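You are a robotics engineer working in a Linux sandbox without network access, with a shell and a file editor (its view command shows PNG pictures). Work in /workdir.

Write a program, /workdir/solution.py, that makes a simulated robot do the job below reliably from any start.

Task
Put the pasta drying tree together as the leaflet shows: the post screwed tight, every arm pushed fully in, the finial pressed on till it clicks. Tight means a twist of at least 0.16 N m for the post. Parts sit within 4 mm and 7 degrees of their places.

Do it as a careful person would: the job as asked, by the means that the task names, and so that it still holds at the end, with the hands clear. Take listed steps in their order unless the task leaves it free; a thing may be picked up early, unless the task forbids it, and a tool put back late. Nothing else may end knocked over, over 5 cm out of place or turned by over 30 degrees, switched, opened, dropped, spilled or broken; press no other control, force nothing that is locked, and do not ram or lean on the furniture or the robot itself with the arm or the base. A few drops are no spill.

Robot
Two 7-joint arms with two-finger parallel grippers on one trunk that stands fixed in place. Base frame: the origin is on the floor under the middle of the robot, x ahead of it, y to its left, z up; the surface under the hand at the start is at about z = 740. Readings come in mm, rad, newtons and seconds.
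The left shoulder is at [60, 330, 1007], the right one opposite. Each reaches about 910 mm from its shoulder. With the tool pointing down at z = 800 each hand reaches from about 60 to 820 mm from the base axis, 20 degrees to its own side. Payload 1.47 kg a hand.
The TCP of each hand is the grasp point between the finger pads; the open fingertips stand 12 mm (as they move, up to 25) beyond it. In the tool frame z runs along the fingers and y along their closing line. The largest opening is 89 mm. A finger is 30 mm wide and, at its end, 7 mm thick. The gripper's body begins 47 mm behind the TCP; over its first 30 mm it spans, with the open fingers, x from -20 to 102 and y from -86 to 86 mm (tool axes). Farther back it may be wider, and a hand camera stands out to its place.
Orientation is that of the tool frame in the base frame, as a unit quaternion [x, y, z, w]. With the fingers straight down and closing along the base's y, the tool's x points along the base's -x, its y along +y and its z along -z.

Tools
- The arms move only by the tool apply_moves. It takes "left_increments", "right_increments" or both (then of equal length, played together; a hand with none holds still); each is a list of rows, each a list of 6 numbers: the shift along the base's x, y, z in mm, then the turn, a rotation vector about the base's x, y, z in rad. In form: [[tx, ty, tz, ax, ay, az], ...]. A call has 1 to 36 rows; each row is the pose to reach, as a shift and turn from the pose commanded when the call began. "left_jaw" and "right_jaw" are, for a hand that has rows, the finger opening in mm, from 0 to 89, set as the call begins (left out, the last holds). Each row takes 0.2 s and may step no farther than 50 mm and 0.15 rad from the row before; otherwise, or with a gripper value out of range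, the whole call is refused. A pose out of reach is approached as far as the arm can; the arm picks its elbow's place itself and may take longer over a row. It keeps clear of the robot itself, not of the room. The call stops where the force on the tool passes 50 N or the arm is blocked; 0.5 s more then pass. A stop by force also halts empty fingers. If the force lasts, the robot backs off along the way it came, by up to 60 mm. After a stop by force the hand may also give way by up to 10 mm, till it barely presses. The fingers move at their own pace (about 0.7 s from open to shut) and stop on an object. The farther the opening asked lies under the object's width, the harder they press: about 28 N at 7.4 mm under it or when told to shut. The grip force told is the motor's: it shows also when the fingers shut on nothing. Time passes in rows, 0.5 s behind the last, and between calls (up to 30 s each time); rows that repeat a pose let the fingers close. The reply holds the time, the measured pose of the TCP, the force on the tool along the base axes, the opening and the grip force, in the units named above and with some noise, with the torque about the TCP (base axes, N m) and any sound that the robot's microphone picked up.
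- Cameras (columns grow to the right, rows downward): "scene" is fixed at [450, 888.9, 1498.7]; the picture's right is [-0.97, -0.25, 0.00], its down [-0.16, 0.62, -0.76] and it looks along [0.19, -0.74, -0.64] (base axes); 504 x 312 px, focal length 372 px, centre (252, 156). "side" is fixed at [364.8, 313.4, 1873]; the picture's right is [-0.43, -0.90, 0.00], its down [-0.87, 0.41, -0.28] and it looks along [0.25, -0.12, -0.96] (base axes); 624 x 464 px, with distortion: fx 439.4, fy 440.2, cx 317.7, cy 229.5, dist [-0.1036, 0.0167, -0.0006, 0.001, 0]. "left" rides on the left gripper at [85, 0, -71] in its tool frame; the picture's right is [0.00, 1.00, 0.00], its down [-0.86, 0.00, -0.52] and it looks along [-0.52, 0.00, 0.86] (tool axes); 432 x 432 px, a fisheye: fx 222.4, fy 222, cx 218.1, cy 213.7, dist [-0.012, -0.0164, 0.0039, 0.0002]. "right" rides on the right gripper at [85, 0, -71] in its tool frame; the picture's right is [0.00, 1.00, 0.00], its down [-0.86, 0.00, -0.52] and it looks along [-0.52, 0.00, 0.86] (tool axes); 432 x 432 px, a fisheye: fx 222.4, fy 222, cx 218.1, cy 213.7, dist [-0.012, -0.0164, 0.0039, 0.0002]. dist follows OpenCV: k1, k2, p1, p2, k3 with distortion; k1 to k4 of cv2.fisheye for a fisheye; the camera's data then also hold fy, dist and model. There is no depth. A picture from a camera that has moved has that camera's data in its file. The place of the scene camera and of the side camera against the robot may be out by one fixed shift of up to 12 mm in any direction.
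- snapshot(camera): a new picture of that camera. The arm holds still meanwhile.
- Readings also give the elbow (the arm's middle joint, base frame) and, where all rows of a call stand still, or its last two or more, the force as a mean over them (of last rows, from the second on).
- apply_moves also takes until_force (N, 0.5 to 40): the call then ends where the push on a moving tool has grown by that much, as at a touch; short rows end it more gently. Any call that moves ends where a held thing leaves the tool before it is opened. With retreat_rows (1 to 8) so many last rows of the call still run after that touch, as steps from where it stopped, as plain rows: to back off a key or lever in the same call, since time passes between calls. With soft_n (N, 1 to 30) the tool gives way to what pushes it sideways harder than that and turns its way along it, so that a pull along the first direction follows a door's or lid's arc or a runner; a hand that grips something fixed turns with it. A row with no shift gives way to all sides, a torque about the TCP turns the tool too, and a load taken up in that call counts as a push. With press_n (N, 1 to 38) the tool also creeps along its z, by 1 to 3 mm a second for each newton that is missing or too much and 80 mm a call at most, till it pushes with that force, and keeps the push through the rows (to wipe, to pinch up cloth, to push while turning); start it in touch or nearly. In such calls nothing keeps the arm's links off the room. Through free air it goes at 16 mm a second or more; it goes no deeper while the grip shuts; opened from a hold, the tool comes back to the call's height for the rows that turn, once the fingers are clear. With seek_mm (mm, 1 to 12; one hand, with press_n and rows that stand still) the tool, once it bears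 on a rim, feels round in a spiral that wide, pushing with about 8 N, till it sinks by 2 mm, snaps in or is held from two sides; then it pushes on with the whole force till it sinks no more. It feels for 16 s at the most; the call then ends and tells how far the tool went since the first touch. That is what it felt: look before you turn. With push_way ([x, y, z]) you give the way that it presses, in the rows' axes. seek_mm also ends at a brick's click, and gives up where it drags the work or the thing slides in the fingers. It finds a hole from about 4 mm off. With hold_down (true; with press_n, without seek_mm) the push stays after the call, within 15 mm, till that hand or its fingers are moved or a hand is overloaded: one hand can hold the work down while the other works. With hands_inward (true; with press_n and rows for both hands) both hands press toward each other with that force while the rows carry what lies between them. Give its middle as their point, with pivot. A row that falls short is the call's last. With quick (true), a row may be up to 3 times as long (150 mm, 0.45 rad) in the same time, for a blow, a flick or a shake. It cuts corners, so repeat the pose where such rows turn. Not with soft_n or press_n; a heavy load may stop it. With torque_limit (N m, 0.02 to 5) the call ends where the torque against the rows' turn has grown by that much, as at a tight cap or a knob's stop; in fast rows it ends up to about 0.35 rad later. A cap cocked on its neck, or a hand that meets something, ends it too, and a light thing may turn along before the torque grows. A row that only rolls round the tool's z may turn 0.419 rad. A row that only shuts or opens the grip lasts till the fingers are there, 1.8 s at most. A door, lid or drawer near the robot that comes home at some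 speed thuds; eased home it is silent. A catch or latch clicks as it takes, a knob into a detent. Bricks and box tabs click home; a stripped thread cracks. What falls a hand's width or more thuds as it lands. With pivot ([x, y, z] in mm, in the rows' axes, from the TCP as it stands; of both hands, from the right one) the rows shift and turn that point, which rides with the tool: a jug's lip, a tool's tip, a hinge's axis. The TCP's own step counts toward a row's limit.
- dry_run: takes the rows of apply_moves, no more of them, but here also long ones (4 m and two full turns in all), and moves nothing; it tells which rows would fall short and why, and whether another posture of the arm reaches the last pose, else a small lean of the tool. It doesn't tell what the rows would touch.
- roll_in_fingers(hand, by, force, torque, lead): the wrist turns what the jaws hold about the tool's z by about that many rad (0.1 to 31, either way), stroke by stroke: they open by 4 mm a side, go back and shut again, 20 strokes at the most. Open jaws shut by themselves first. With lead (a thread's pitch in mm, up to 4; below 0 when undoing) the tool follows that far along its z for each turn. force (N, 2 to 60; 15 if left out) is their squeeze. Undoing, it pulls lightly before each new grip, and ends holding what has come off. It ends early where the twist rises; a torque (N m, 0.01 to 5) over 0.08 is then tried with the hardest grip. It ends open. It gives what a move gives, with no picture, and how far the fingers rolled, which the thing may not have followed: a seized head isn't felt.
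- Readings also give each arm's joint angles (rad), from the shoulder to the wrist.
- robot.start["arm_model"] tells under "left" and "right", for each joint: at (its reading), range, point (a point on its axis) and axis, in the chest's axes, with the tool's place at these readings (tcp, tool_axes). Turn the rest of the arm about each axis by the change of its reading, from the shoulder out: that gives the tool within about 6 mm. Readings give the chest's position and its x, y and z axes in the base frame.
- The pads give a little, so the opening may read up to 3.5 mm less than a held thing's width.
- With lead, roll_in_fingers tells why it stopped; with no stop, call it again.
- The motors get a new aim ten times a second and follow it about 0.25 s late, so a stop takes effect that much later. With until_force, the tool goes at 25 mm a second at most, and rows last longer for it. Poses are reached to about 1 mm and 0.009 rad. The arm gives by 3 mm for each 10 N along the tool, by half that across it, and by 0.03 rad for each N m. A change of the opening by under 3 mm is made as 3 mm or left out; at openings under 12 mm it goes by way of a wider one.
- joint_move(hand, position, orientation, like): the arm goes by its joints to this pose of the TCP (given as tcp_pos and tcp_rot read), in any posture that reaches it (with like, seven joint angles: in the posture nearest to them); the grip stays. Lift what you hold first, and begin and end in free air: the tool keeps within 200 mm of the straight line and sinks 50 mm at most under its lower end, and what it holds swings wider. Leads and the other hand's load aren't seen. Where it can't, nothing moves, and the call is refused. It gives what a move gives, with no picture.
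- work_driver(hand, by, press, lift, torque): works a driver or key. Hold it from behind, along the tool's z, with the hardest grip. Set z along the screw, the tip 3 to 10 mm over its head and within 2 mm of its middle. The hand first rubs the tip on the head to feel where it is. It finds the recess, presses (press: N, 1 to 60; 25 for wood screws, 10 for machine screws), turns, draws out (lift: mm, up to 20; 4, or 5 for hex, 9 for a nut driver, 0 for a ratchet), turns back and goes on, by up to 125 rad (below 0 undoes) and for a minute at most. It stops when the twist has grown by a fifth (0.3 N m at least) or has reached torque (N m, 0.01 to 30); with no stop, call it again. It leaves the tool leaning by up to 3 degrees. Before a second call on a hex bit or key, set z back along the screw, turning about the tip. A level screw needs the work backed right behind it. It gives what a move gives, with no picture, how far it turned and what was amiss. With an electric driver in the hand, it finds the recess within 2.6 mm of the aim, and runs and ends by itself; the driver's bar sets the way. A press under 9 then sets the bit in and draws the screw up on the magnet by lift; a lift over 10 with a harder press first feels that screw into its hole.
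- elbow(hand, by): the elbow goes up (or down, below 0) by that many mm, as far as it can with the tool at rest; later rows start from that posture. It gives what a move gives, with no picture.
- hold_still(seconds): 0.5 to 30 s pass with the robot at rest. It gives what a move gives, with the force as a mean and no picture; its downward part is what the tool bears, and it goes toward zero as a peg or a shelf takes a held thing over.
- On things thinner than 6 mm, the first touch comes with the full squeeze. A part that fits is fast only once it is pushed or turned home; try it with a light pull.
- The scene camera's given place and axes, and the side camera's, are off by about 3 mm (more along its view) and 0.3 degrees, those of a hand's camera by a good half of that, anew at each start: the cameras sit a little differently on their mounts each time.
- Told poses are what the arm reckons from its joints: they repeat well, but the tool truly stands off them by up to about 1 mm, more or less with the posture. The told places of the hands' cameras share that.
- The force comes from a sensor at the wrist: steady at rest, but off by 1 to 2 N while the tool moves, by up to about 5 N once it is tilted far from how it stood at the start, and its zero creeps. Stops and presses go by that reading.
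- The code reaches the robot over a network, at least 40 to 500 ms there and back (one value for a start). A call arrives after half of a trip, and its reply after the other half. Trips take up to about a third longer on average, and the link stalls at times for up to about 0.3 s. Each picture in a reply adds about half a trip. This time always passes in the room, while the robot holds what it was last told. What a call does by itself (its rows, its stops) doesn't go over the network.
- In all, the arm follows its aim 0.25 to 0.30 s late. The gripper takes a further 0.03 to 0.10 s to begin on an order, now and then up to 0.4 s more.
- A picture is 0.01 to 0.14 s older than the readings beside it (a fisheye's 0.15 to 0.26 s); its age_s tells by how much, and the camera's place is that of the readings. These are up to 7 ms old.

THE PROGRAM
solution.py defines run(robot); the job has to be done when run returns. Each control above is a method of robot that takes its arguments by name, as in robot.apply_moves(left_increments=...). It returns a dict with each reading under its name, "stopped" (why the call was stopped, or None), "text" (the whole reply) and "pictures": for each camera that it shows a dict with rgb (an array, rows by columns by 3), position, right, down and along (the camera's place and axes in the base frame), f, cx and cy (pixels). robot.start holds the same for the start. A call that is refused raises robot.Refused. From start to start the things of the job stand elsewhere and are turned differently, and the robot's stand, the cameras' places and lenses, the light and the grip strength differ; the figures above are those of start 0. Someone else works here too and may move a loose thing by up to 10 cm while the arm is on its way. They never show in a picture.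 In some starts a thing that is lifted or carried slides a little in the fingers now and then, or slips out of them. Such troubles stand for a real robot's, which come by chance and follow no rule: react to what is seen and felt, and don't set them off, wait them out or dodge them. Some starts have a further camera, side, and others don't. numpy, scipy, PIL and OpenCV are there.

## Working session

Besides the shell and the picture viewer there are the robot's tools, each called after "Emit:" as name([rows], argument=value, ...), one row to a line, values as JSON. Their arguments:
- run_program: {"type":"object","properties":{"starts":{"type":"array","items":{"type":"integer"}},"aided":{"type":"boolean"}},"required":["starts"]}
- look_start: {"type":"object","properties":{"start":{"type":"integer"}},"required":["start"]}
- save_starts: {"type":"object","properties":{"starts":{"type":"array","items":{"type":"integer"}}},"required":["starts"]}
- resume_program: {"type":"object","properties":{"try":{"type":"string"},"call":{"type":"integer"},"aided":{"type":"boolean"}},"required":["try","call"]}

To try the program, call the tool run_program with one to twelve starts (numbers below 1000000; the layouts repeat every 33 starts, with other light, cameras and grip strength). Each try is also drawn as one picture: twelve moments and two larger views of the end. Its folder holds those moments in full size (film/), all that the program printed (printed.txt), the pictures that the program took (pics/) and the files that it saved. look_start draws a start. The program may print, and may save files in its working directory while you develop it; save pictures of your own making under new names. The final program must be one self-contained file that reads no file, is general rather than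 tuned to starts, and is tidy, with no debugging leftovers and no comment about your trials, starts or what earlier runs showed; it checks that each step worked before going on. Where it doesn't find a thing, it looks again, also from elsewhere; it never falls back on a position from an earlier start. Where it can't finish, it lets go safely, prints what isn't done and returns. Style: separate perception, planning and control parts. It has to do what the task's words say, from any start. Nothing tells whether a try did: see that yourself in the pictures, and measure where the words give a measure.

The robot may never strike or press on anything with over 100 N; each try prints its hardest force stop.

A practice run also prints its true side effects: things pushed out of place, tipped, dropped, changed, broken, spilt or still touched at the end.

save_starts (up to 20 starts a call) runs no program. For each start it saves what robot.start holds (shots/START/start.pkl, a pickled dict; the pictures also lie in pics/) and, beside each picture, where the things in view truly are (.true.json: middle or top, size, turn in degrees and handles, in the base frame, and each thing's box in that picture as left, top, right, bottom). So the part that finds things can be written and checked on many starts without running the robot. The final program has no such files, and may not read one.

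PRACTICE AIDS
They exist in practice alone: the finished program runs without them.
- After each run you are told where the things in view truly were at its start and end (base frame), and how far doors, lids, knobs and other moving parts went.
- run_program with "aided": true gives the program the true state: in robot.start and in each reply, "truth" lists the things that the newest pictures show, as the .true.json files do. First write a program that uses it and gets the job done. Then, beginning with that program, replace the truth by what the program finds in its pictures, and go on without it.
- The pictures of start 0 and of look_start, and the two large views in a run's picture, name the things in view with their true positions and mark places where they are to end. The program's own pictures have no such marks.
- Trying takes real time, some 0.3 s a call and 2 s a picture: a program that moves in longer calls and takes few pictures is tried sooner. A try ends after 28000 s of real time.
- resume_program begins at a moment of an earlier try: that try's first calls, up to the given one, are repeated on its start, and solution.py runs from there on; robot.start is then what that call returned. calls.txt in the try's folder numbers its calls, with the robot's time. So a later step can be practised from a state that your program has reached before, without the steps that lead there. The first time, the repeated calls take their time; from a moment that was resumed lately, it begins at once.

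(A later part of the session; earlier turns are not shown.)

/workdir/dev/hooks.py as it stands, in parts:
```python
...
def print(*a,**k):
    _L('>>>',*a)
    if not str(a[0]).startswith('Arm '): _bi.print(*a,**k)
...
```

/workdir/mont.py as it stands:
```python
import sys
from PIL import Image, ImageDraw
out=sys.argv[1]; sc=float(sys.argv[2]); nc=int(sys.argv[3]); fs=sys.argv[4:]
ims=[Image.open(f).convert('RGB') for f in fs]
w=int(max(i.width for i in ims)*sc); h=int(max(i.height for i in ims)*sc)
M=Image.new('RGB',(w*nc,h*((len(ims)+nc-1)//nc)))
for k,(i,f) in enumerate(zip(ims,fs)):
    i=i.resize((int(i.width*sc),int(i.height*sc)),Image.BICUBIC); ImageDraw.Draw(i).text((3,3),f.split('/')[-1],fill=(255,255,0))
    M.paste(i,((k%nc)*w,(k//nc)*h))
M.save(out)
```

Emit:
run_program(starts=[107,108,109,110,111,112,113,114,115,116,117,118])

```text
start 107: the program ran to its end; ended at 701 s after 424 calls; force stops 0; side effects: none; picture: runs/040_start107/film.png
truly, at the start (base frame, mm): round tree base middle [481.0, 157.0, 759.0], turned 119.0 degrees; drilled head middle [536.0, -106.0, 826.0], turned 118.0 degrees; dowel arm middle [601.0, 391.0, 760.0], turned -74.0 degrees; dowel arm middle [612.0, -149.0, 760.0], turned -96.0 degrees; dowel arm middle [644.0, 403.0, 760.0], turned -74.0 degrees; dowel arm middle [656.0, -154.0, 760.0], turned -96.0 degrees; dowel arm middle [686.0, 415.0, 760.0], turned -74.0 degrees; dowel arm middle [700.0, -159.0, 760.0], turned -96.0 degrees; dowel arm middle [728.0, 427.0, 760.0], turned -74.0 degrees; dowel arm middle [743.0, -164.0, 760.0], turned -96.0 degrees; post middle [697.0, 247.0, 761.0], turned 8.0 degrees; ball finial middle [448.0, -65.0, 758.0], turned -64.0 degrees; dowel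 rest middle [678.0, -157.0, 750.0], turned -96.0 degrees
truly, at the end (base frame, mm): round tree base middle [471.0, 91.0, 759.0], turned -6.0 degrees; drilled head middle [471.0, 91.0, 962.0], turned 45.0 degrees; dowel arm middle [400.0, 91.0, 990.0], turned 0.0 degrees; dowel arm middle [544.0, 91.0, 925.0], turned 0.0 degrees; dowel arm middle [522.0, 41.0, 1006.0], turned 135.0 degrees; dowel arm middle [421.0, 143.0, 942.0], turned 135.0 degrees; dowel arm middle [471.0, 162.0, 1022.0], turned -90.0 degrees; dowel arm middle [471.0, 19.0, 957.0], turned -90.0 degrees; dowel arm middle [522.0, 141.0, 974.0], turned -135.0 degrees; dowel arm middle [420.0, 40.0, 909.0], turned -135.0 degrees; post middle [471.0, 91.0, 833.0], turned -121.0 degrees; ball finial middle [471.0, 91.0, 1056.0], turned -65.0 degrees
The post is tight, at 0.55 N m.
Arm 1 is in its hole.
Arm 2 is in its hole.
Arm 3 is in its hole.
Arm 4 is in its hole.
Arm 5 is in its hole.
Arm 6 is in its hole.
Arm 7 is in its hole.
Arm 8 is in its hole.
The finial has clicked.
The tree is put together.

start 108: the program ran to its end; ended at 657 s after 409 calls; force stops 0; side effects: none; picture: runs/040_start108/film.png
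truly, at the start (base frame, mm): round tree base middle [477.0, 82.0, 759.0], turned 5.0 degrees; drilled head middle [624.0, 48.0, 826.0], turned -98.0 degrees; dowel arm middle [383.0, 376.0, 760.0], turned -121.0 degrees; dowel arm middle [345.0, -265.0, 760.0], turned -99.0 degrees; dowel arm middle [421.0, 353.0, 760.0], turned -121.0 degrees; dowel arm middle [389.0, -272.0, 760.0], turned -99.0 degrees; dowel arm middle [458.0, 330.0, 760.0], turned -121.0 degrees; dowel arm middle [432.0, -279.0, 760.0], turned -99.0 degrees; dowel arm middle [496.0, 307.0, 760.0], turned -121.0 degrees; dowel arm middle [476.0, -285.0, 760.0], turned -99.0 degrees; post middle [567.0, -106.0, 761.0], turned -145.0 degrees; ball finial middle [431.0, -89.0, 758.0], turned -113.0 degrees; dowel rest middle [411.0, -275.0, 750.0], turned -99.0 degrees; dowel rest middle [439.0, 341.0, 750.0], turned -121.0 degrees
truly, at the end (base frame, mm): round tree base middle [480.0, 82.0, 759.0], turned -120.0 degrees; drilled head middle [480.0, 82.0, 962.0], turned -136.0 degrees; dowel arm middle [481.0, 154.0, 957.0], turned -91.0 degrees; dowel arm middle [480.0, 11.0, 1022.0], turned -90.0 degrees; dowel arm middle [530.0, 31.0, 942.0], turned 134.0 degrees; dowel arm middle [430.0, 32.0, 974.0], turned 45.0 degrees; dowel arm middle [532.0, 133.0, 909.0], turned 44.0 degrees; dowel arm middle [430.0, 133.0, 1006.0], turned 135.0 degrees; dowel arm middle [408.0, 83.0, 926.0], turned -1.0 degrees; dowel arm middle [551.0, 82.0, 990.0], turned -1.0 degrees; post middle [480.0, 82.0, 833.0], turned 160.0 degrees; ball finial middle [480.0, 82.0, 1056.0], turned -106.0 degrees; dowel rest middle [411.0, -275.0, 750.0], turned -99.0 degrees; dowel rest middle [439.0, 341.0, 750.0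], turned -122.0 degrees
The post is tight, at 0.39 N m.
Arm 1 is in its hole.
Arm 2 is in its hole.
Arm 3 is in its hole.
Arm 4 is in its hole.
Arm 5 is in its hole.
Arm 6 is in its hole.
Arm 7 is in its hole.
Arm 8 is in its hole.
The finial has clicked.
The tree is put together.

start 109: the program ran to its end; ended at 686 s after 407 calls; force stops 0; side effects: none; picture: runs/040_start109/film.png
truly, at the start (base frame, mm): round tree base middle [583.0, 63.0, 759.0], turned 110.0 degrees; drilled head middle [795.0, -94.0, 826.0], turned 43.0 degrees; dowel arm middle [632.0, 333.0, 760.0], turned -59.0 degrees; dowel arm middle [545.0, -164.0, 760.0], turned -95.0 degrees; dowel arm middle [669.0, 356.0, 760.0], turned -59.0 degrees; dowel arm middle [588.0, -168.0, 760.0], turned -95.0 degrees; dowel arm middle [707.0, 379.0, 760.0], turned -59.0 degrees; dowel arm middle [632.0, -171.0, 760.0], turned -95.0 degrees; dowel arm middle [744.0, 402.0, 760.0], turned -59.0 degrees; dowel arm middle [676.0, -175.0, 760.0], turned -95.0 degrees; post middle [483.0, 352.0, 761.0], turned -156.0 degrees; ball finial middle [880.0, -72.0, 758.0], turned -82.0 degrees; dowel rest middle [610.0, -170.0, 750.0], turned -95.0 degrees; dowel rest middle [688.0, 368.0, 750.0], turned -59.0 degrees
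truly, at the end (base frame, mm): round tree base middle [492.0, 69.0, 759.0], turned 3.0 degrees; drilled head middle [492.0, 70.0, 962.0], turned 45.0 degrees; dowel arm middle [492.0, 141.0, 1022.0], turned -90.0 degrees; dowel arm middle [564.0, 70.0, 925.0], turned 1.0 degrees; dowel arm middle [541.0, 18.0, 1006.0], turned 134.0 degrees; dowel arm middle [492.0, -2.0, 958.0], turned -90.0 degrees; dowel arm middle [420.0, 70.0, 990.0], turned -1.0 degrees; dowel arm middle [441.0, 120.0, 941.0], turned 135.0 degrees; dowel arm middle [543.0, 119.0, 974.0], turned -136.0 degrees; dowel arm middle [440.0, 18.0, 909.0], turned -135.0 degrees; post middle [492.0, 69.0, 833.0], turned -19.0 degrees; ball finial middle [492.0, 70.0, 1056.0], turned -55.0 degrees
The post is tight, at 0.35 N m.
Arm 1 is in its hole.
Arm 2 is in its hole.
Arm 3 is in its hole.
Arm 4 is in its hole.
Arm 5 is in its hole.
Arm 6 is in its hole.
Arm 7 is in its hole.
Arm 8 is in its hole.
The finial has clicked.
The tree is put together.

start 110: the program ran to its end; ended at 810 s after 470 calls; force stops 0; side effects: none; picture: runs/040_start110/film.png
truly, at the start (base frame, mm): round tree base middle [703.0, -4.0, 759.0], turned -80.0 degrees; drilled head middle [542.0, -34.0, 826.0], turned 147.0 degrees; dowel arm middle [571.0, 363.0, 760.0], turned -101.0 degrees; dowel arm middle [576.0, -311.0, 760.0], turned -102.0 degrees; dowel arm middle [614.0, 354.0, 760.0], turned -101.0 degrees; dowel arm middle [619.0, -321.0, 760.0], turned -102.0 degrees; dowel arm middle [658.0, 346.0, 760.0], turned -101.0 degrees; dowel arm middle [662.0, -330.0, 760.0], turned -102.0 degrees; dowel arm middle [701.0, 337.0, 760.0], turned -101.0 degrees; dowel arm middle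 [705.0, -340.0, 760.0], turned -102.0 degrees; post middle [808.0, 184.0, 761.0], turned 178.0 degrees; ball finial middle [681.0, 145.0, 758.0], turned -128.0 degrees; dowel rest middle [641.0, -326.0, 750.0], turned -102.0 degrees; dowel rest middle [636.0, 350.0, 750.0], turned -101.0 degrees
truly, at the end (base frame, mm): round tree base middle [581.0, -1.0, 759.0], turned -36.0 degrees; drilled head middle [582.0, -1.0, 962.0], turned -134.0 degrees; dowel arm middle [510.0, -3.0, 926.0], turned 2.0 degrees; dowel arm middle [653.0, 2.0, 990.0], turned 2.0 degrees; dowel arm middle [632.0, 51.0, 909.0], turned 47.0 degrees; dowel arm middle [530.0, 48.0, 1006.0], turned 137.0 degrees; dowel arm middle [633.0, -52.0, 941.0], turned 135.0 degrees; dowel arm middle [584.0, -72.0, 1022.0], turned -88.0 degrees; dowel arm middle [578.0, 71.0, 957.0], turned -87.0 degrees; dowel arm middle [532.0, -53.0, 973.0], turned -134.0 degrees; post middle [581.0, -1.0, 833.0], turned -161.0 degrees; ball finial middle [582.0, -1.0, 1056.0], turned -120.0 degrees
The post is tight, at 0.65 N m.
Arm 1 is in its hole.
Arm 2 is in its hole.
Arm 3 is in its hole.
Arm 4 is in its hole.
Arm 5 is in its hole.
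Arm 6 is in its hole.
Arm 7 is in its hole.
Arm 8 is in its hole.
The finial has clicked.
The tree is put together.

start 111: the program ran to its end; ended at 870 s after 454 calls; force stops 0; side effects: none; picture: runs/040_start111/film.png
truly, at the start (base frame, mm): round tree base middle [518.0, 69.0, 759.0], turned -88.0 degrees; drilled head middle [377.0, -177.0, 826.0], turned -24.0 degrees; dowel arm middle [387.0, 292.0, 760.0], turned -55.0 degrees; dowel arm middle [513.0, -180.0, 760.0], turned -63.0 degrees; dowel arm middle [423.0, 317.0, 760.0], turned -55.0 degrees; dowel arm middle [552.0, -160.0, 760.0], turned -63.0 degrees; dowel arm middle [460.0, 342.0, 760.0], turned -55.0 degrees; dowel arm middle [591.0, -141.0, 760.0], turned -63.0 degrees; dowel arm middle [496.0, 367.0, 760.0], turned -55.0 degrees; dowel arm middle [631.0, -121.0, 760.0], turned -63.0 degrees; post middle [732.0, 41.0, 761.0], turned -103.0 degrees; ball finial middle [372.0, -10.0, 758.0], turned -113.0 degrees; dowel rest middle [441.0, 329.0, 750.0], turned -55.0 degrees; dowel rest middle [572.0, -150.0, 750.0], turned -63.0 degrees
truly, at the end (base frame, mm): round tree base middle [516.0, 68.0, 759.0], turned -60.0 degrees; drilled head middle [516.0, 69.0, 962.0], turned 31.0 degrees; dowel arm middle [536.0, 137.0, 1022.0], turned -106.0 degrees; dowel arm middle [587.0, 52.0, 925.0], turned -13.0 degrees; dowel arm middle [553.0, 7.0, 1006.0], turned 121.0 degrees; dowel arm middle [478.0, 130.0, 941.0], turned 122.0 degrees; dowel arm middle [447.0, 86.0, 990.0], turned -14.0 degrees; dowel arm middle [499.0, -1.0, 958.0], turned -104.0 degrees; dowel arm middle [577.0, 108.0, 974.0], turned 33.0 degrees; dowel arm middle [454.0,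 31.0, 909.0], turned -149.0 degrees; post middle [516.0, 68.0, 833.0], turned -32.0 degrees; ball finial middle [516.0, 69.0, 1056.0], turned -85.0 degrees; dowel rest middle [442.0, 329.0, 750.0], turned -56.0 degrees
The post is tight, at 0.34 N m.
Arm 1 is in its hole.
Arm 2 is in its hole.
Arm 3 is in its hole.
Arm 4 is in its hole.
Arm 5 is in its hole.
Arm 6 is in its hole.
Arm 7 is in its hole.
Arm 8 is in its hole.
Setback: the fingers touched something on their way to the finial.
The finial has clicked.
The tree is put together.

start 112: the program ran to its end; ended at 841 s after 465 calls; force stops 0; side effects: none; picture: runs/040_start112/film.png
truly, at the start (base frame, mm): round tree base middle [779.0, -64.0, 759.0], turned -158.0 degrees; drilled head middle [480.0, -172.0, 826.0], turned -162.0 degrees; dowel arm middle [510.0, 263.0, 760.0], turned -123.0 degrees; dowel arm middle [551.0, -283.0, 760.0], turned -100.0 degrees; dowel arm middle [547.0, 239.0, 760.0], turned -123.0 degrees; dowel arm middle [594.0, -290.0, 760.0], turned -100.0 degrees; dowel arm middle [584.0, 215.0, 760.0], turned -123.0 degrees; dowel arm middle [637.0, -298.0, 760.0], turned -100.0 degrees; dowel arm middle [621.0, 191.0, 760.0], turned -123.0 degrees; dowel arm middle [681.0, -305.0, 760.0], turned -100.0 degrees; post middle [591.0, -22.0, 761.0], turned 72.0 degrees; ball finial middle [467.0, -293.0, 758.0], turned 92.0 degrees; dowel rest middle [565.0, 227.0, 750.0], turned -123.0 degrees; dowel rest middle [616.0, -294.0, 750.0], turned -100.0 degrees
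truly, at the end (base frame, mm): round tree base middle [512.0, -41.0, 759.0], turned -130.0 degrees; drilled head middle [512.0, -40.0, 962.0], turned 64.0 degrees; dowel arm middle [576.0, -73.0, 1006.0], turned 153.0 degrees; dowel arm middle [535.0, -107.0, 958.0], turned -71.0 degrees; dowel arm middle [444.0, -61.0, 990.0], turned 17.0 degrees; dowel arm middle [580.0, -17.0, 925.0], turned 18.0 degrees; dowel arm middle [545.0, 23.0, 974.0], turned -118.0 degrees; dowel arm middle [448.0, -8.0, 942.0], turned 154.0 degrees; dowel arm middle [491.0, 28.0, 1022.0], turned -72.0 degrees; dowel arm middle [480.0, -105.0, 909.0], turned -116.0 degrees; post middle [512.0, -41.0, 833.0], turned -157.0 degrees; ball finial middle [512.0, -40.0, 1056.0], turned 122.0 degrees
The post is tight, at 0.41 N m.
Arm 1 is in its hole.
Arm 2 is in its hole.
Arm 3 is in its hole.
Arm 4 is in its hole.
Arm 5 is in its hole.
Arm 6 is in its hole.
Arm 7 is in its hole.
Arm 8 is in its hole.
The finial has clicked.
The tree is put together.

start 113: the program ran to its end; ended at 855 s after 450 calls; force stops 0; side effects: none; picture: runs/040_start113/film.png
truly, at the start (base frame, mm): round tree base middle [656.0, -20.0, 759.0], turned 105.0 degrees; drilled head middle [855.0, -183.0, 826.0], turned 2.0 degrees; dowel arm middle [449.0, 331.0, 760.0], turned -88.0 degrees; dowel arm middle [498.0, -252.0, 760.0], turned -89.0 degrees; dowel arm middle [493.0, 332.0, 760.0], turned -88.0 degrees; dowel arm middle [542.0, -251.0, 760.0], turned -89.0 degrees; dowel arm middle [537.0, 333.0, 760.0], turned -88.0 degrees; dowel arm middle [586.0, -250.0, 760.0], turned -89.0 degrees; dowel arm middle [581.0, 334.0, 760.0], turned -88.0 degrees; dowel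 arm middle [630.0, -250.0, 760.0], turned -89.0 degrees; post middle [760.0, 180.0, 761.0], turned -100.0 degrees; ball finial middle [456.0, 128.0, 758.0], turned 151.0 degrees; dowel rest middle [515.0, 332.0, 750.0], turned -88.0 degrees; dowel rest middle [564.0, -251.0, 750.0], turned -89.0 degrees
truly, at the end (base frame, mm): round tree base middle [543.0, 2.0, 759.0], turned 138.0 degrees; drilled head middle [543.0, 3.0, 962.0], turned 39.0 degrees; dowel arm middle [590.0, -51.0, 1006.0], turned 131.0 degrees; dowel arm middle [615.0, -6.0, 926.0], turned -6.0 degrees; dowel arm middle [551.0, 73.0, 1022.0], turned -96.0 degrees; dowel arm middle [487.0, -43.0, 909.0], turned -141.0 degrees; dowel arm middle [599.0, 47.0, 974.0], turned -142.0 degrees; dowel arm middle [498.0, 59.0, 942.0], turned 128.0 degrees; dowel arm middle [472.0, 11.0, 990.0], turned -7.0 degrees; dowel arm middle [535.0, -69.0, 958.0], turned -96.0 degrees; post middle [543.0, 2.0, 833.0], turned 76.0 degrees; ball finial middle [543.0, 3.0, 1056.0], turned 167.0 degrees; dowel rest middle [515.0, 332.0, 750.0], turned -88.0 degrees
The post is tight, at 0.34 N m.
Arm 1 is in its hole.
Arm 2 is in its hole.
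Arm 3 is in its hole.
Arm 4 is in its hole.
Arm 5 is in its hole.
Arm 6 is in its hole.
Setback: the next hole is not where it should be.
Arm 7 is in its hole.
Arm 8 is in its hole.
The finial has clicked.
The tree is put together.

start 114: the program ran to its end; ended at 913 s after 545 calls; force stops 0; side effects: none; picture: runs/040_start114/film.png
truly, at the start (base frame, mm): round tree base middle [654.0, -35.0, 759.0], turned -128.0 degrees; drilled head middle [846.0, -134.0, 826.0], turned -64.0 degrees; dowel arm middle [619.0, 356.0, 760.0], turned -103.0 degrees; dowel arm middle [631.0, -276.0, 760.0], turned -104.0 degrees; dowel arm middle [662.0, 346.0, 760.0], turned -103.0 degrees; dowel arm middle [673.0, -286.0, 760.0], turned -104.0 degrees; dowel arm middle [705.0, 335.0, 760.0], turned -103.0 degrees; dowel arm middle [716.0, -297.0, 760.0], turned -104.0 degrees; dowel arm middle [748.0, 325.0, 760.0], turned -103.0 degrees; dowel arm middle [759.0, -307.0, 760.0], turned -104.0 degrees; post middle [676.0, 185.0, 761.0], turned -8.0 degrees; ball finial middle [519.0, -209.0, 758.0], turned -114.0 degrees
truly, at the end (base frame, mm): round tree base middle [543.0, 1.0, 759.0], turned -143.0 degrees; drilled head middle [543.0, 2.0, 962.0], turned 108.0 degrees; dowel arm middle [510.0, -62.0, 990.0], turned 63.0 degrees; dowel arm middle [566.0, -66.0, 910.0], turned -72.0 degrees; dowel arm middle [521.0, 70.0, 974.0], turned 107.0 degrees; dowel arm middle [575.0, 66.0, 926.0], turned 64.0 degrees; dowel arm middle [610.0, 26.0, 1006.0], turned -160.0 degrees; dowel arm middle [475.0, -21.0, 941.0], turned -162.0 degrees; dowel arm middle [481.0, 36.0, 1022.0], turned -29.0 degrees; dowel arm middle [607.0, -30.0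, 958.0], turned -26.0 degrees; post middle [543.0, 1.0, 833.0], turned 28.0 degrees; ball finial middle [543.0, 2.0, 1056.0], turned -99.0 degrees
The post is tight, at 0.45 N m.
Arm 1 is in its hole.
Arm 2 is in its hole.
Arm 3 is in its hole.
Arm 4 is in its hole.
Arm 5 is in its hole.
Arm 6 is in its hole.
Arm 7 is in its hole.
Arm 8 is in its hole.
Setback: the fingers have missed the end of the arm.
Setback: an arm has not stayed in its hole.
Arm 1 is in its hole.
The finial has clicked.
The tree is put together.

start 115: the program ran to its end; ended at 700 s after 413 calls; force stops 0; side effects: none; picture: runs/040_start115/film.png
truly, at the start (base frame, mm): round tree base middle [550.0, 134.0, 759.0], turned -109.0 degrees; drilled head middle [388.0, -107.0, 826.0], turned 26.0 degrees; dowel arm middle [428.0, 481.0, 760.0], turned -102.0 degrees; dowel arm middle [557.0, -94.0, 760.0], turned -112.0 degrees; dowel arm middle [471.0, 472.0, 760.0], turned -102.0 degrees; dowel arm middle [598.0, -111.0, 760.0], turned -112.0 degrees; dowel arm middle [514.0, 462.0, 760.0], turned -102.0 degrees; dowel arm middle [639.0, -127.0, 760.0], turned -112.0 degrees; dowel arm middle [557.0, 453.0, 760.0], turned -102.0 degrees; dowel arm middle [679.0, -144.0, 760.0], turned -112.0 degrees; post middle [763.0, 418.0, 761.0], turned 132.0 degrees; ball finial middle [606.0, 295.0, 758.0], turned 71.0 degrees; dowel rest middle [618.0, -119.0, 750.0], turned -112.0 degrees; dowel rest middle [493.0, 467.0, 750.0], turned -102.0 degrees
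truly, at the end (base frame, mm): round tree base middle [467.0, 101.0, 759.0], turned 125.0 degrees; drilled head middle [468.0, 101.0, 962.0], turned 62.0 degrees; dowel arm middle [447.0, 169.0, 1022.0], turned -73.0 degrees; dowel arm middle [489.0, 32.0, 957.0], turned -73.0 degrees; dowel arm middle [530.0, 66.0, 1006.0], turned 151.0 degrees; dowel arm middle [537.0, 123.0, 925.0], turned 17.0 degrees; dowel arm middle [399.0, 80.0, 990.0], turned 17.0 degrees; dowel arm middle [404.0, 135.0, 941.0], turned 152.0 degrees; dowel arm middle [502.0, 163.0, 974.0], turned 61.0 degrees; dowel arm middle [433.0, 37.0, 909.0], turned -118.0 degrees; post middle [467.0, 101.0, 833.0], turned -151.0 degrees; ball finial middle [468.0, 101.0, 1056.0], turned 57.0 degrees
The post is tight, at 0.39 N m.
Arm 1 is in its hole.
Arm 2 is in its hole.
Arm 3 is in its hole.
Arm 4 is in its hole.
Arm 5 is in its hole.
Arm 6 is in its hole.
Arm 7 is in its hole.
Arm 8 is in its hole.
The finial has clicked.
The tree is put together.

start 116: the program ran to its end; ended at 646 s after 394 calls; force stops 0; side effects: none; picture: runs/040_start116/film.png
truly, at the start (base frame, mm): round tree base middle [467.0, -75.0, 759.0], turned -144.0 degrees; drilled head middle [748.0, 10.0, 826.0], turned -177.0 degrees; dowel arm middle [470.0, 174.0, 760.0], turned -82.0 degrees; dowel arm middle [420.0, -369.0, 760.0], turned -65.0 degrees; dowel arm middle [513.0, 180.0, 760.0], turned -82.0 degrees; dowel arm middle [460.0, -351.0, 760.0], turned -65.0 degrees; dowel arm middle [557.0, 186.0, 760.0], turned -82.0 degrees; dowel arm middle [500.0, -332.0, 760.0], turned -65.0 degrees; dowel arm middle [601.0, 193.0, 760.0], turned -82.0 degrees; dowel arm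 middle [540.0, -314.0, 760.0], turned -65.0 degrees; post middle [393.0, 144.0, 761.0], turned 115.0 degrees; ball finial middle [683.0, -72.0, 758.0], turned 164.0 degrees; dowel rest middle [480.0, -341.0, 750.0], turned -65.0 degrees; dowel rest middle [535.0, 183.0, 750.0], turned -82.0 degrees; leaflet middle [757.0, 308.0, 873.0], turned -89.0 degrees
truly, at the end (base frame, mm): round tree base middle [467.0, -75.0, 759.0], turned -153.0 degrees; drilled head middle [467.0, -75.0, 962.0], turned -133.0 degrees; dowel arm middle [518.0, -125.0, 942.0], turned 135.0 degrees; dowel arm middle [469.0, -146.0, 1022.0], turned -88.0 degrees; dowel arm middle [394.0, -77.0, 925.0], turned 2.0 degrees; dowel arm middle [415.0, -26.0, 1006.0], turned 137.0 degrees; dowel arm middle [518.0, -23.0, 909.0], turned -134.0 degrees; dowel arm middle [538.0, -73.0, 990.0], turned 2.0 degrees; dowel arm middle [466.0, -3.0, 958.0], turned -89.0 degrees; dowel arm middle [418.0, -128.0, 973.0], turned -133.0 degrees; post middle [467.0, -75.0, 833.0], turned 51.0 degrees; ball finial middle [467.0, -75.0, 1056.0], turned 164.0 degrees; dowel rest middle [480.0, -341.0, 750.0], turned -65.0 degrees
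The post is tight, at 0.34 N m.
Arm 1 is in its hole.
Arm 2 is in its hole.
Arm 3 is in its hole.
Arm 4 is in its hole.
Arm 5 is in its hole.
Arm 6 is in its hole.
Arm 7 is in its hole.
Arm 8 is in its hole.
The finial has clicked.
The tree is put together.

start 117: the program ran to its end; ended at 714 s after 408 calls; force stops 0; side effects: none; picture: runs/040_start117/film.png
truly, at the start (base frame, mm): round tree base middle [470.0, 178.0, 759.0], turned -151.0 degrees; drilled head middle [741.0, 125.0, 826.0], turned 117.0 degrees; dowel arm middle [600.0, 463.0, 760.0], turned -118.0 degrees; dowel arm middle [524.0, -173.0, 760.0], turned -102.0 degrees; dowel arm middle [639.0, 443.0, 760.0], turned -118.0 degrees; dowel arm middle [567.0, -182.0, 760.0], turned -102.0 degrees; dowel arm middle [678.0, 422.0, 760.0], turned -118.0 degrees; dowel arm middle [610.0, -191.0, 760.0], turned -102.0 degrees; dowel arm middle [717.0, 401.0, 760.0], turned -118.0 degrees; dowel arm middle [653.0, -200.0, 760.0], turned -102.0 degrees; post middle [620.0, -2.0, 761.0], turned -176.0 degrees; ball finial middle [420.0, -236.0, 758.0], turned 19.0 degrees; dowel rest middle [588.0, -187.0, 750.0], turned -102.0 degrees; dowel rest middle [659.0, 432.0, 750.0], turned -118.0 degrees
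truly, at the end (base frame, mm): round tree base middle [471.0, 92.0, 759.0], turned 82.0 degrees; drilled head middle [471.0, 92.0, 962.0], turned -119.0 degrees; dowel arm middle [453.0, 161.0, 958.0], turned 105.0 degrees; dowel arm middle [489.0, 23.0, 1022.0], turned -75.0 degrees; dowel arm middle [402.0, 73.0, 926.0], turned -164.0 degrees; dowel arm middle [409.0, 127.0, 1006.0], turned 151.0 degrees; dowel arm middle [534.0, 57.0, 942.0], turned -29.0 degrees; dowel arm middle [540.0, 112.0, 990.0], turned 16.0 degrees; dowel arm middle [507.0, 156.0, 909.0], turned 61.0 degrees; dowel arm middle [436.0, 30.0, 974.0], turned -120.0 degrees; post middle [471.0, 92.0, 833.0], turned -66.0 degrees; ball finial middle [471.0, 92.0, 1056.0], turned 49.0 degrees
The post is tight, at 0.36 N m.
Arm 1 is in its hole.
Arm 2 is in its hole.
Arm 3 is in its hole.
Arm 4 is in its hole.
Arm 5 is in its hole.
Arm 6 is in its hole.
Arm 7 is in its hole.
Arm 8 is in its hole.
The finial has clicked.
The tree is put together.

start 118: the program ran to its end; ended at 784 s after 411 calls; force stops 0; side effects: none; picture: runs/040_start118/film.png
truly, at the start (base frame, mm): round tree base middle [568.0, -116.0, 759.0], turned 156.0 degrees; drilled head middle [484.0, -381.0, 826.0], turned 70.0 degrees; dowel arm middle [579.0, 294.0, 760.0], turned -92.0 degrees; dowel arm middle [656.0, -372.0, 760.0], turned -96.0 degrees; dowel arm middle [623.0, 293.0, 760.0], turned -92.0 degrees; dowel arm middle [700.0, -377.0, 760.0], turned -96.0 degrees; dowel arm middle [667.0, 292.0, 760.0], turned -92.0 degrees; dowel arm middle [743.0, -381.0, 760.0], turned -96.0 degrees; dowel arm middle [711.0, 291.0, 760.0], turned -92.0 degrees; dowel arm middle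 [787.0, -386.0, 760.0], turned -96.0 degrees; post middle [586.0, 85.0, 761.0], turned -16.0 degrees; ball finial middle [749.0, 35.0, 758.0], turned -54.0 degrees; dowel rest middle [645.0, 292.0, 750.0], turned -92.0 degrees
truly, at the end (base frame, mm): round tree base middle [538.0, -40.0, 759.0], turned 172.0 degrees; drilled head middle [538.0, -40.0, 962.0], turned 38.0 degrees; dowel arm middle [547.0, 31.0, 1022.0], turned -97.0 degrees; dowel arm middle [610.0, -48.0, 926.0], turned -6.0 degrees; dowel arm middle [594.0, 4.0, 974.0], turned 38.0 degrees; dowel arm middle [481.0, -85.0, 909.0], turned -142.0 degrees; dowel arm middle [467.0, -31.0, 990.0], turned -7.0 degrees; dowel arm middle [495.0, 17.0, 942.0], turned 127.0 degrees; dowel arm middle [582.0, -97.0, 1006.0], turned 127.0 degrees; dowel arm middle [531.0, -111.0, 958.0], turned -96.0 degrees; post middle [538.0, -40.0, 833.0], turned 105.0 degrees; ball finial middle [538.0, -40.0, 1056.0], turned -84.0 degrees
The post is tight, at 0.59 N m.
Arm 1 is in its hole.
Arm 2 is in its hole.
Arm 3 is in its hole.
Arm 4 is in its hole.
Arm 5 is in its hole.
Arm 6 is in its hole.
Arm 7 is in its hole.
Arm 8 is in its hole.
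The finial has clicked.
The tree is put together.
```

```bash
cd /workdir; cat > dev/t_040.py <<'EOF'
import numpy as np
E={107:((471,91),[(400,91,990),(544,91,925),(522,41,1006),(421,143,942),(471,162,1022),(471,19,957),(522,141,974),(420,40,909)]),
108:((480,82),[(481,154,957),(480,11,1022),(530,31,942),(430,32,974),(532,133,909),(430,133,1006),(408,83,926),(551,82,990)]),
109:((492,70),[(492,141,1022),(564,70,925),(541,18,1006),(492,-2,958),(420,70,990),(441,120,941),(543,119,974),(440,18,909)]),
110:((582,-1),[(510,-3,926),(653,2,990),(632,51,909),(530,48,1006),(633,-52,941),(584,-72,1022),(578,71,957),(532,-53,973)]),
111:((516,69),[(536,137,1022),(587,52,925),(553,7,1006),(478,130,941),(447,86,990),(499,-1,958),(577,108,974),(454,31,909)]),
112:((512,-40),[(576,-73,1006),(535,-107,958),(444,-61,990),(580,-17,925),(545,23,974),(448,-8,942),(491,28,1022),(480,-105,909)]),
113:((543,3),[(590,-51,1006),(615,-6,926),(551,73,1022),(487,-43,909),(599,47,974),(498,59,942),(472,11,990),(535,-69,958)]),
114:((543,2),[(510,-62,990),(566,-66,910),(521,70,974),(575,66,926),(610,26,1006),(475,-21,941),(481,36,1022),(607,-30,958)]),
115:((468,101),[(447,169,1022),(489,32,957),(530,66,1006),(537,123,925),(399,80,990),(404,135,941),(502,163,974),(433,37,909)]),
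116:((467,-75),[(518,-125,942),(469,-146,1022),(394,-77,925),(415,-26,1006),(518,-23,909),(538,-73,990),(466,-3,958),(418,-128,973)]),
117:((471,92),[(453,161,958),(489,23,1022),(402,73,926),(409,127,1006),(534,57,942),(540,112,990),(507,156,909),(436,30,974)]),
118:((538,-40),[(547,31,1022),(610,-48,926),(594,4,974),(481,-85,909),(467,-31,990),(495,17,942),(582,-97,1006),(531,-111,958)])}
for s,(c,A) in E.items():
    A=np.array(sorted(A,key=lambda a:a[2]),float); r=np.hypot(*(A[:,:2]-c).T)-71; dz=A[:,2]-(911.5+16*np.arange(8))
    print(s,'stands out',r.round(1),'worst offset %.1f mm'%np.hypot(r,dz).max())
EOF
python3 dev/t_040.py; cmp solution.py runs/040_start114/solution.py && echo same; ls runs/040_start114/pics/*.png | tail -32 | xargs -n1 basename | tr '\n' ' '
```

```text
107 stands out [1.1 2.  1.1 1.  0.4 0.  0.4 0. ] worst offset 3.2 mm
108 stands out [ 1.8  1.   0.4  1.  -0.3  0.   0.4  0. ] worst offset 3.1 mm
109 stands out [ 2.5  1.   0.4  1.  -0.3  1.   0.4  0. ] worst offset 3.6 mm
110 stands out [1.1 1.  1.1 1.1 1.1 0.1 0.4 0. ] worst offset 2.7 mm
111 stands out [ 1.7  2.   0.9  1.   1.4  0.1  1.2 -0.1] worst offset 3.2 mm
112 stands out [ 1.4  0.8  0.6 -0.2  0.1  0.2  1.   0.2] worst offset 2.9 mm
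113 stands out [ 1.5  1.6  0.8  1.4  0.2  0.4  0.6 -0.5] worst offset 2.9 mm
114 stands out [ 0.8  0.6  0.8  0.6  0.5  1.   0.2 -0.3] worst offset 2.6 mm
115 stands out [ 1.9  1.4  1.5  1.1 -0.3  1.1  0.2  0.2] worst offset 3.2 mm
116 stands out [1.8 2.  0.4 1.  1.2 0.  0.4 0. ] worst offset 3.2 mm
117 stands out [2.4 0.6 1.1 0.3 0.2 0.8 0.2 0.3] worst offset 3.5 mm
118 stands out [1.6 1.4 0.4 0.3 0.2 0.6 1.  0.6] worst offset 3.0 mm
same
435_left.png 443_left.png 451_left.png 455_left.png 459_right.png 463_left.png 468_left.png 471_left.png 478_right.png 486_left.png 487_right.png 491_left.png 494_left.png 498_right.png 503_left.png 505_left.png 506_right.png 508_right.png 511_right.png 516_right.png 526_left.png 529_left.png 537_right.png 541_right.png 550_right.png 558_right.png 562_left.png 568_right.png 576_right.png 580_right.png 594_left.png 598_right.png 
```

View /workdir/runs/040_start114/film.png

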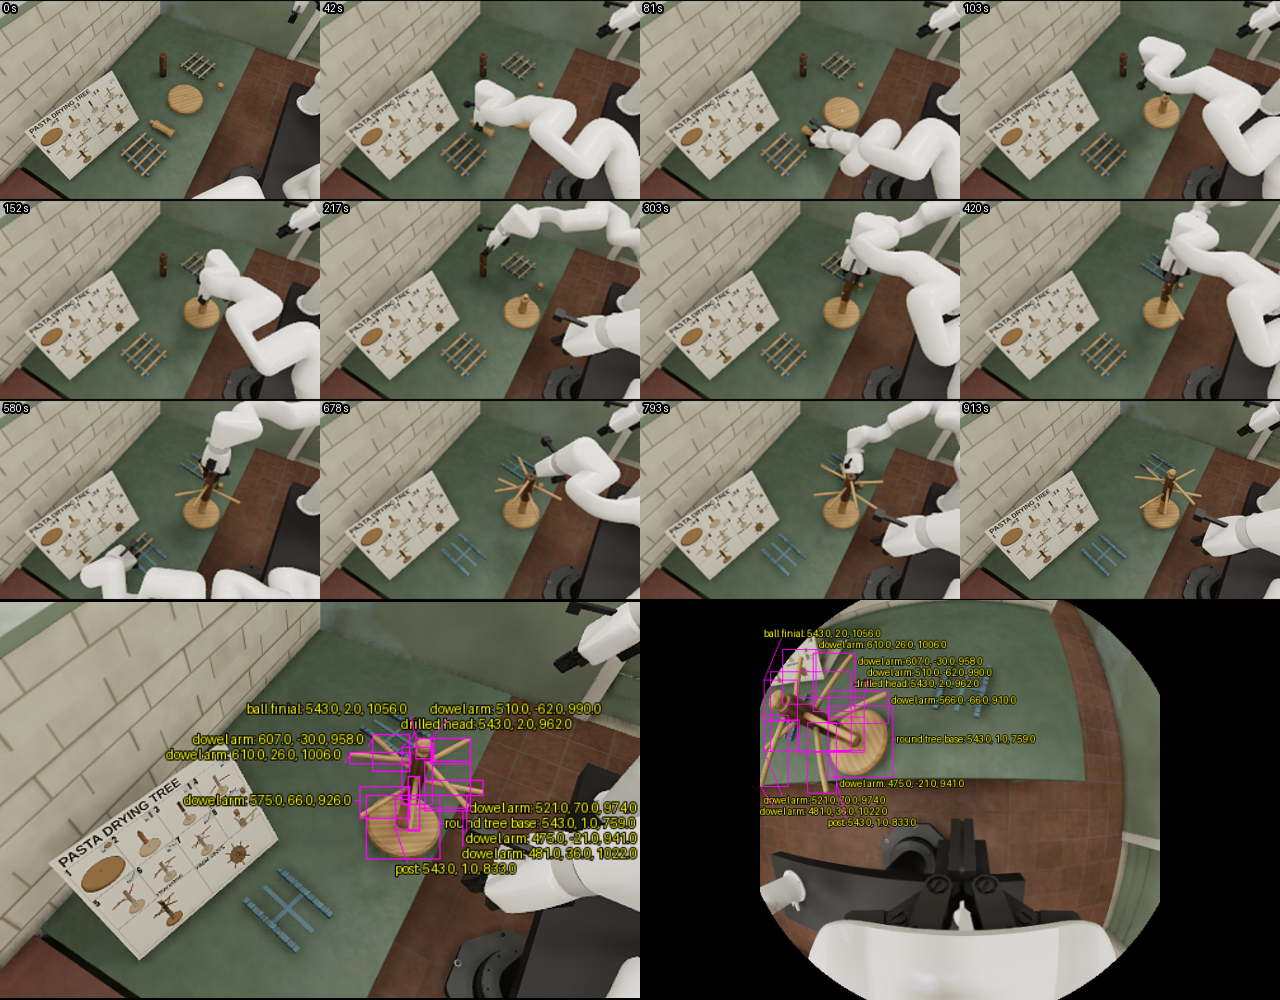

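```bash
cd /workdir; R=runs/040_start114/pics; ls $R/*.png | xargs -n1 basename | tail -48 | head -20 | tr '\n' ' '; python3 mont.py v/f114.png 0.75 4 $R/435_left.png $R/443_left.png $R/451_left.png $R/455_left.png $R/459_right.png $R/463_left.png $R/468_left.png $R/471_left.png $R/478_right.png $R/486_left.png $R/487_right.png $R/491_left.png $R/494_left.png $R/498_right.png $R/505_left.png $R/506_right.png $R/508_right.png $R/511_right.png $R/516_right.png $R/526_left.png
```

```text
326_right.png 329_right.png 341_left.png 345_left.png 354_left.png 357_left.png 365_right.png 374_left.png 378_left.png 386_left.png 390_left.png 398_right.png 406_left.png 415_left.png 418_left.png 426_right.png 435_left.png 443_left.png 451_left.png 455_left.png 
```

View /workdir/v/f114.png

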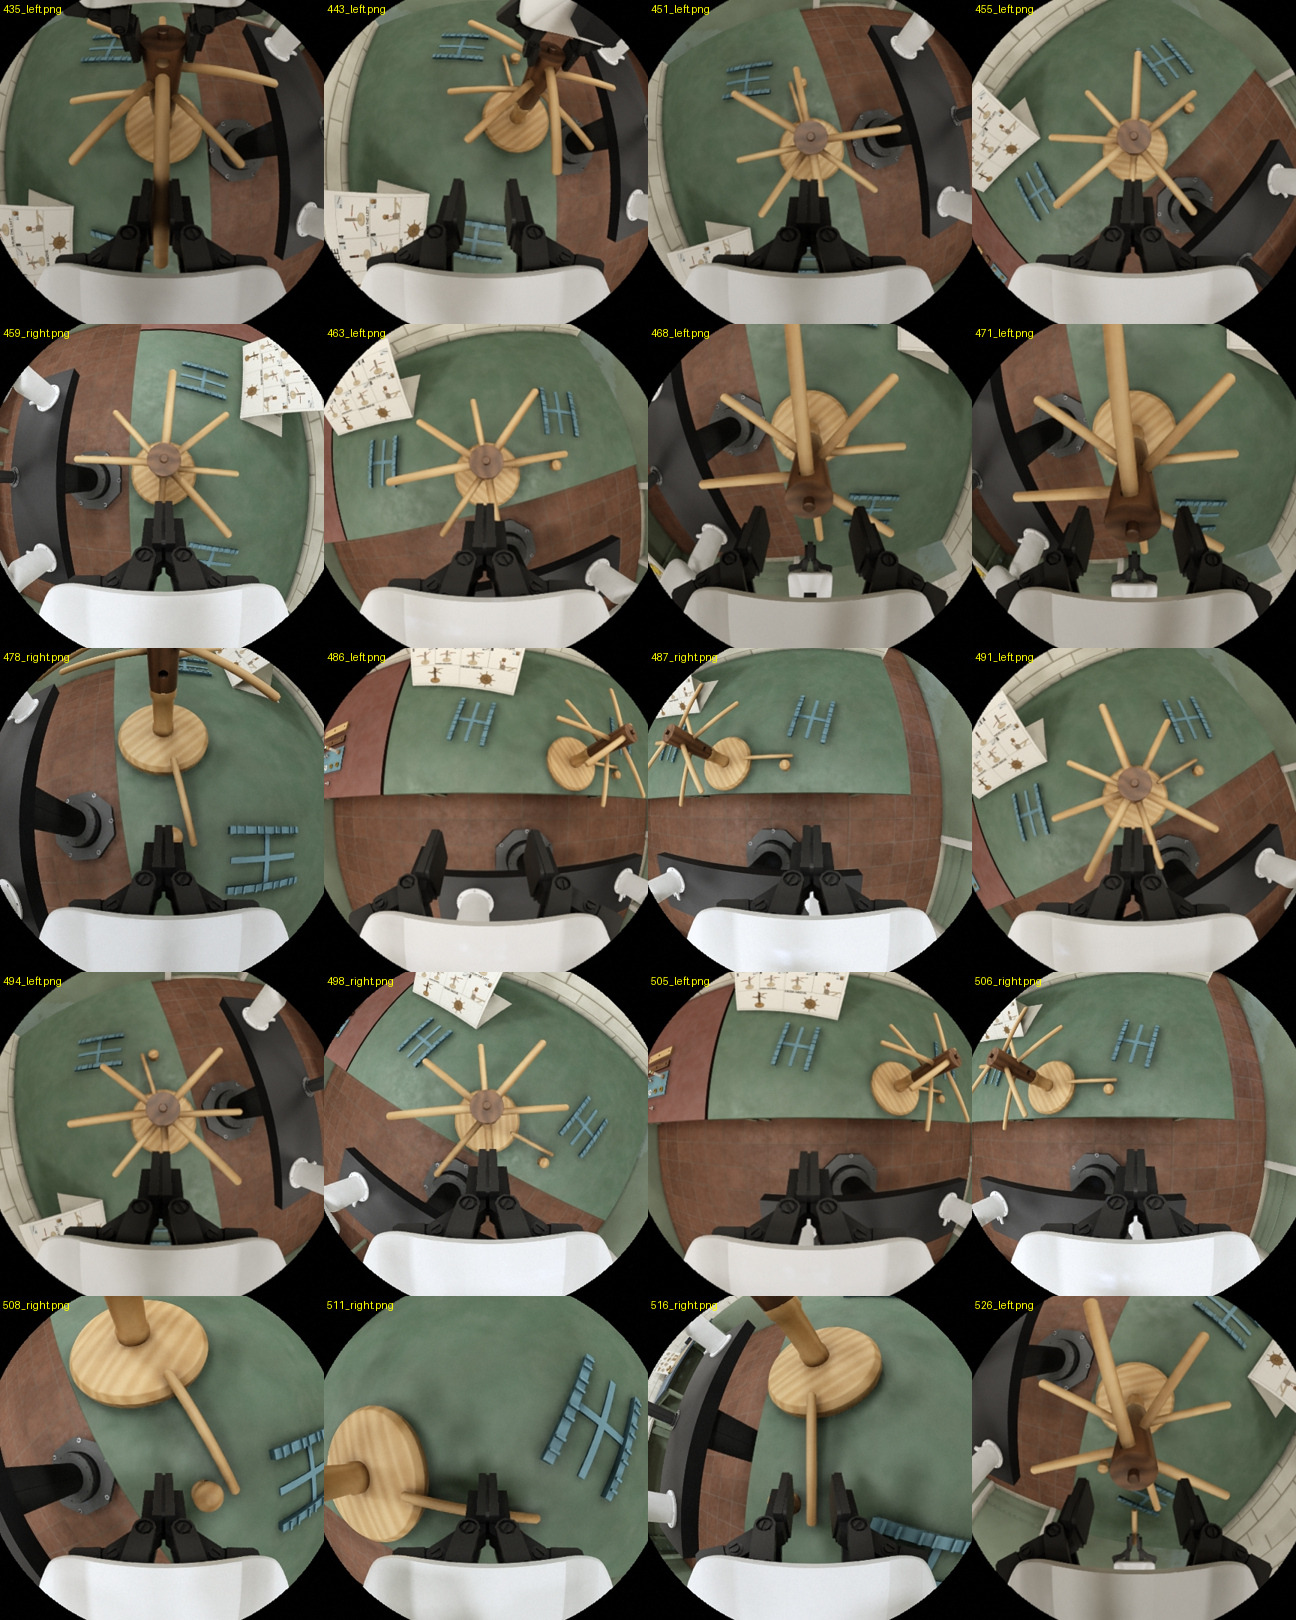

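```bash
cd /workdir; R=runs/040_start114/pics; ls $R/*.png | xargs -n1 basename | awk -F_ '$1>=125 && $1<=330' | tr '\n' ' '; python3 mont.py v/g114.png 0.62 6 $(ls $R/*.png | awk -F/ '{split($NF,a,"_"); if (a[1]+0>=150 && a[1]+0<=345) print}')
```

```text
140_right.png 150_right.png 153_right.png 164_right.png 174_left.png 179_right.png 181_left.png 190_right.png 196_right.png 204_right.png 207_right.png 216_left.png 228_right.png 232_right.png 241_right.png 244_right.png 253_left.png 264_right.png 273_right.png 276_right.png 285_left.png 296_right.png 305_right.png 313_left.png 326_right.png 329_right.png 
```

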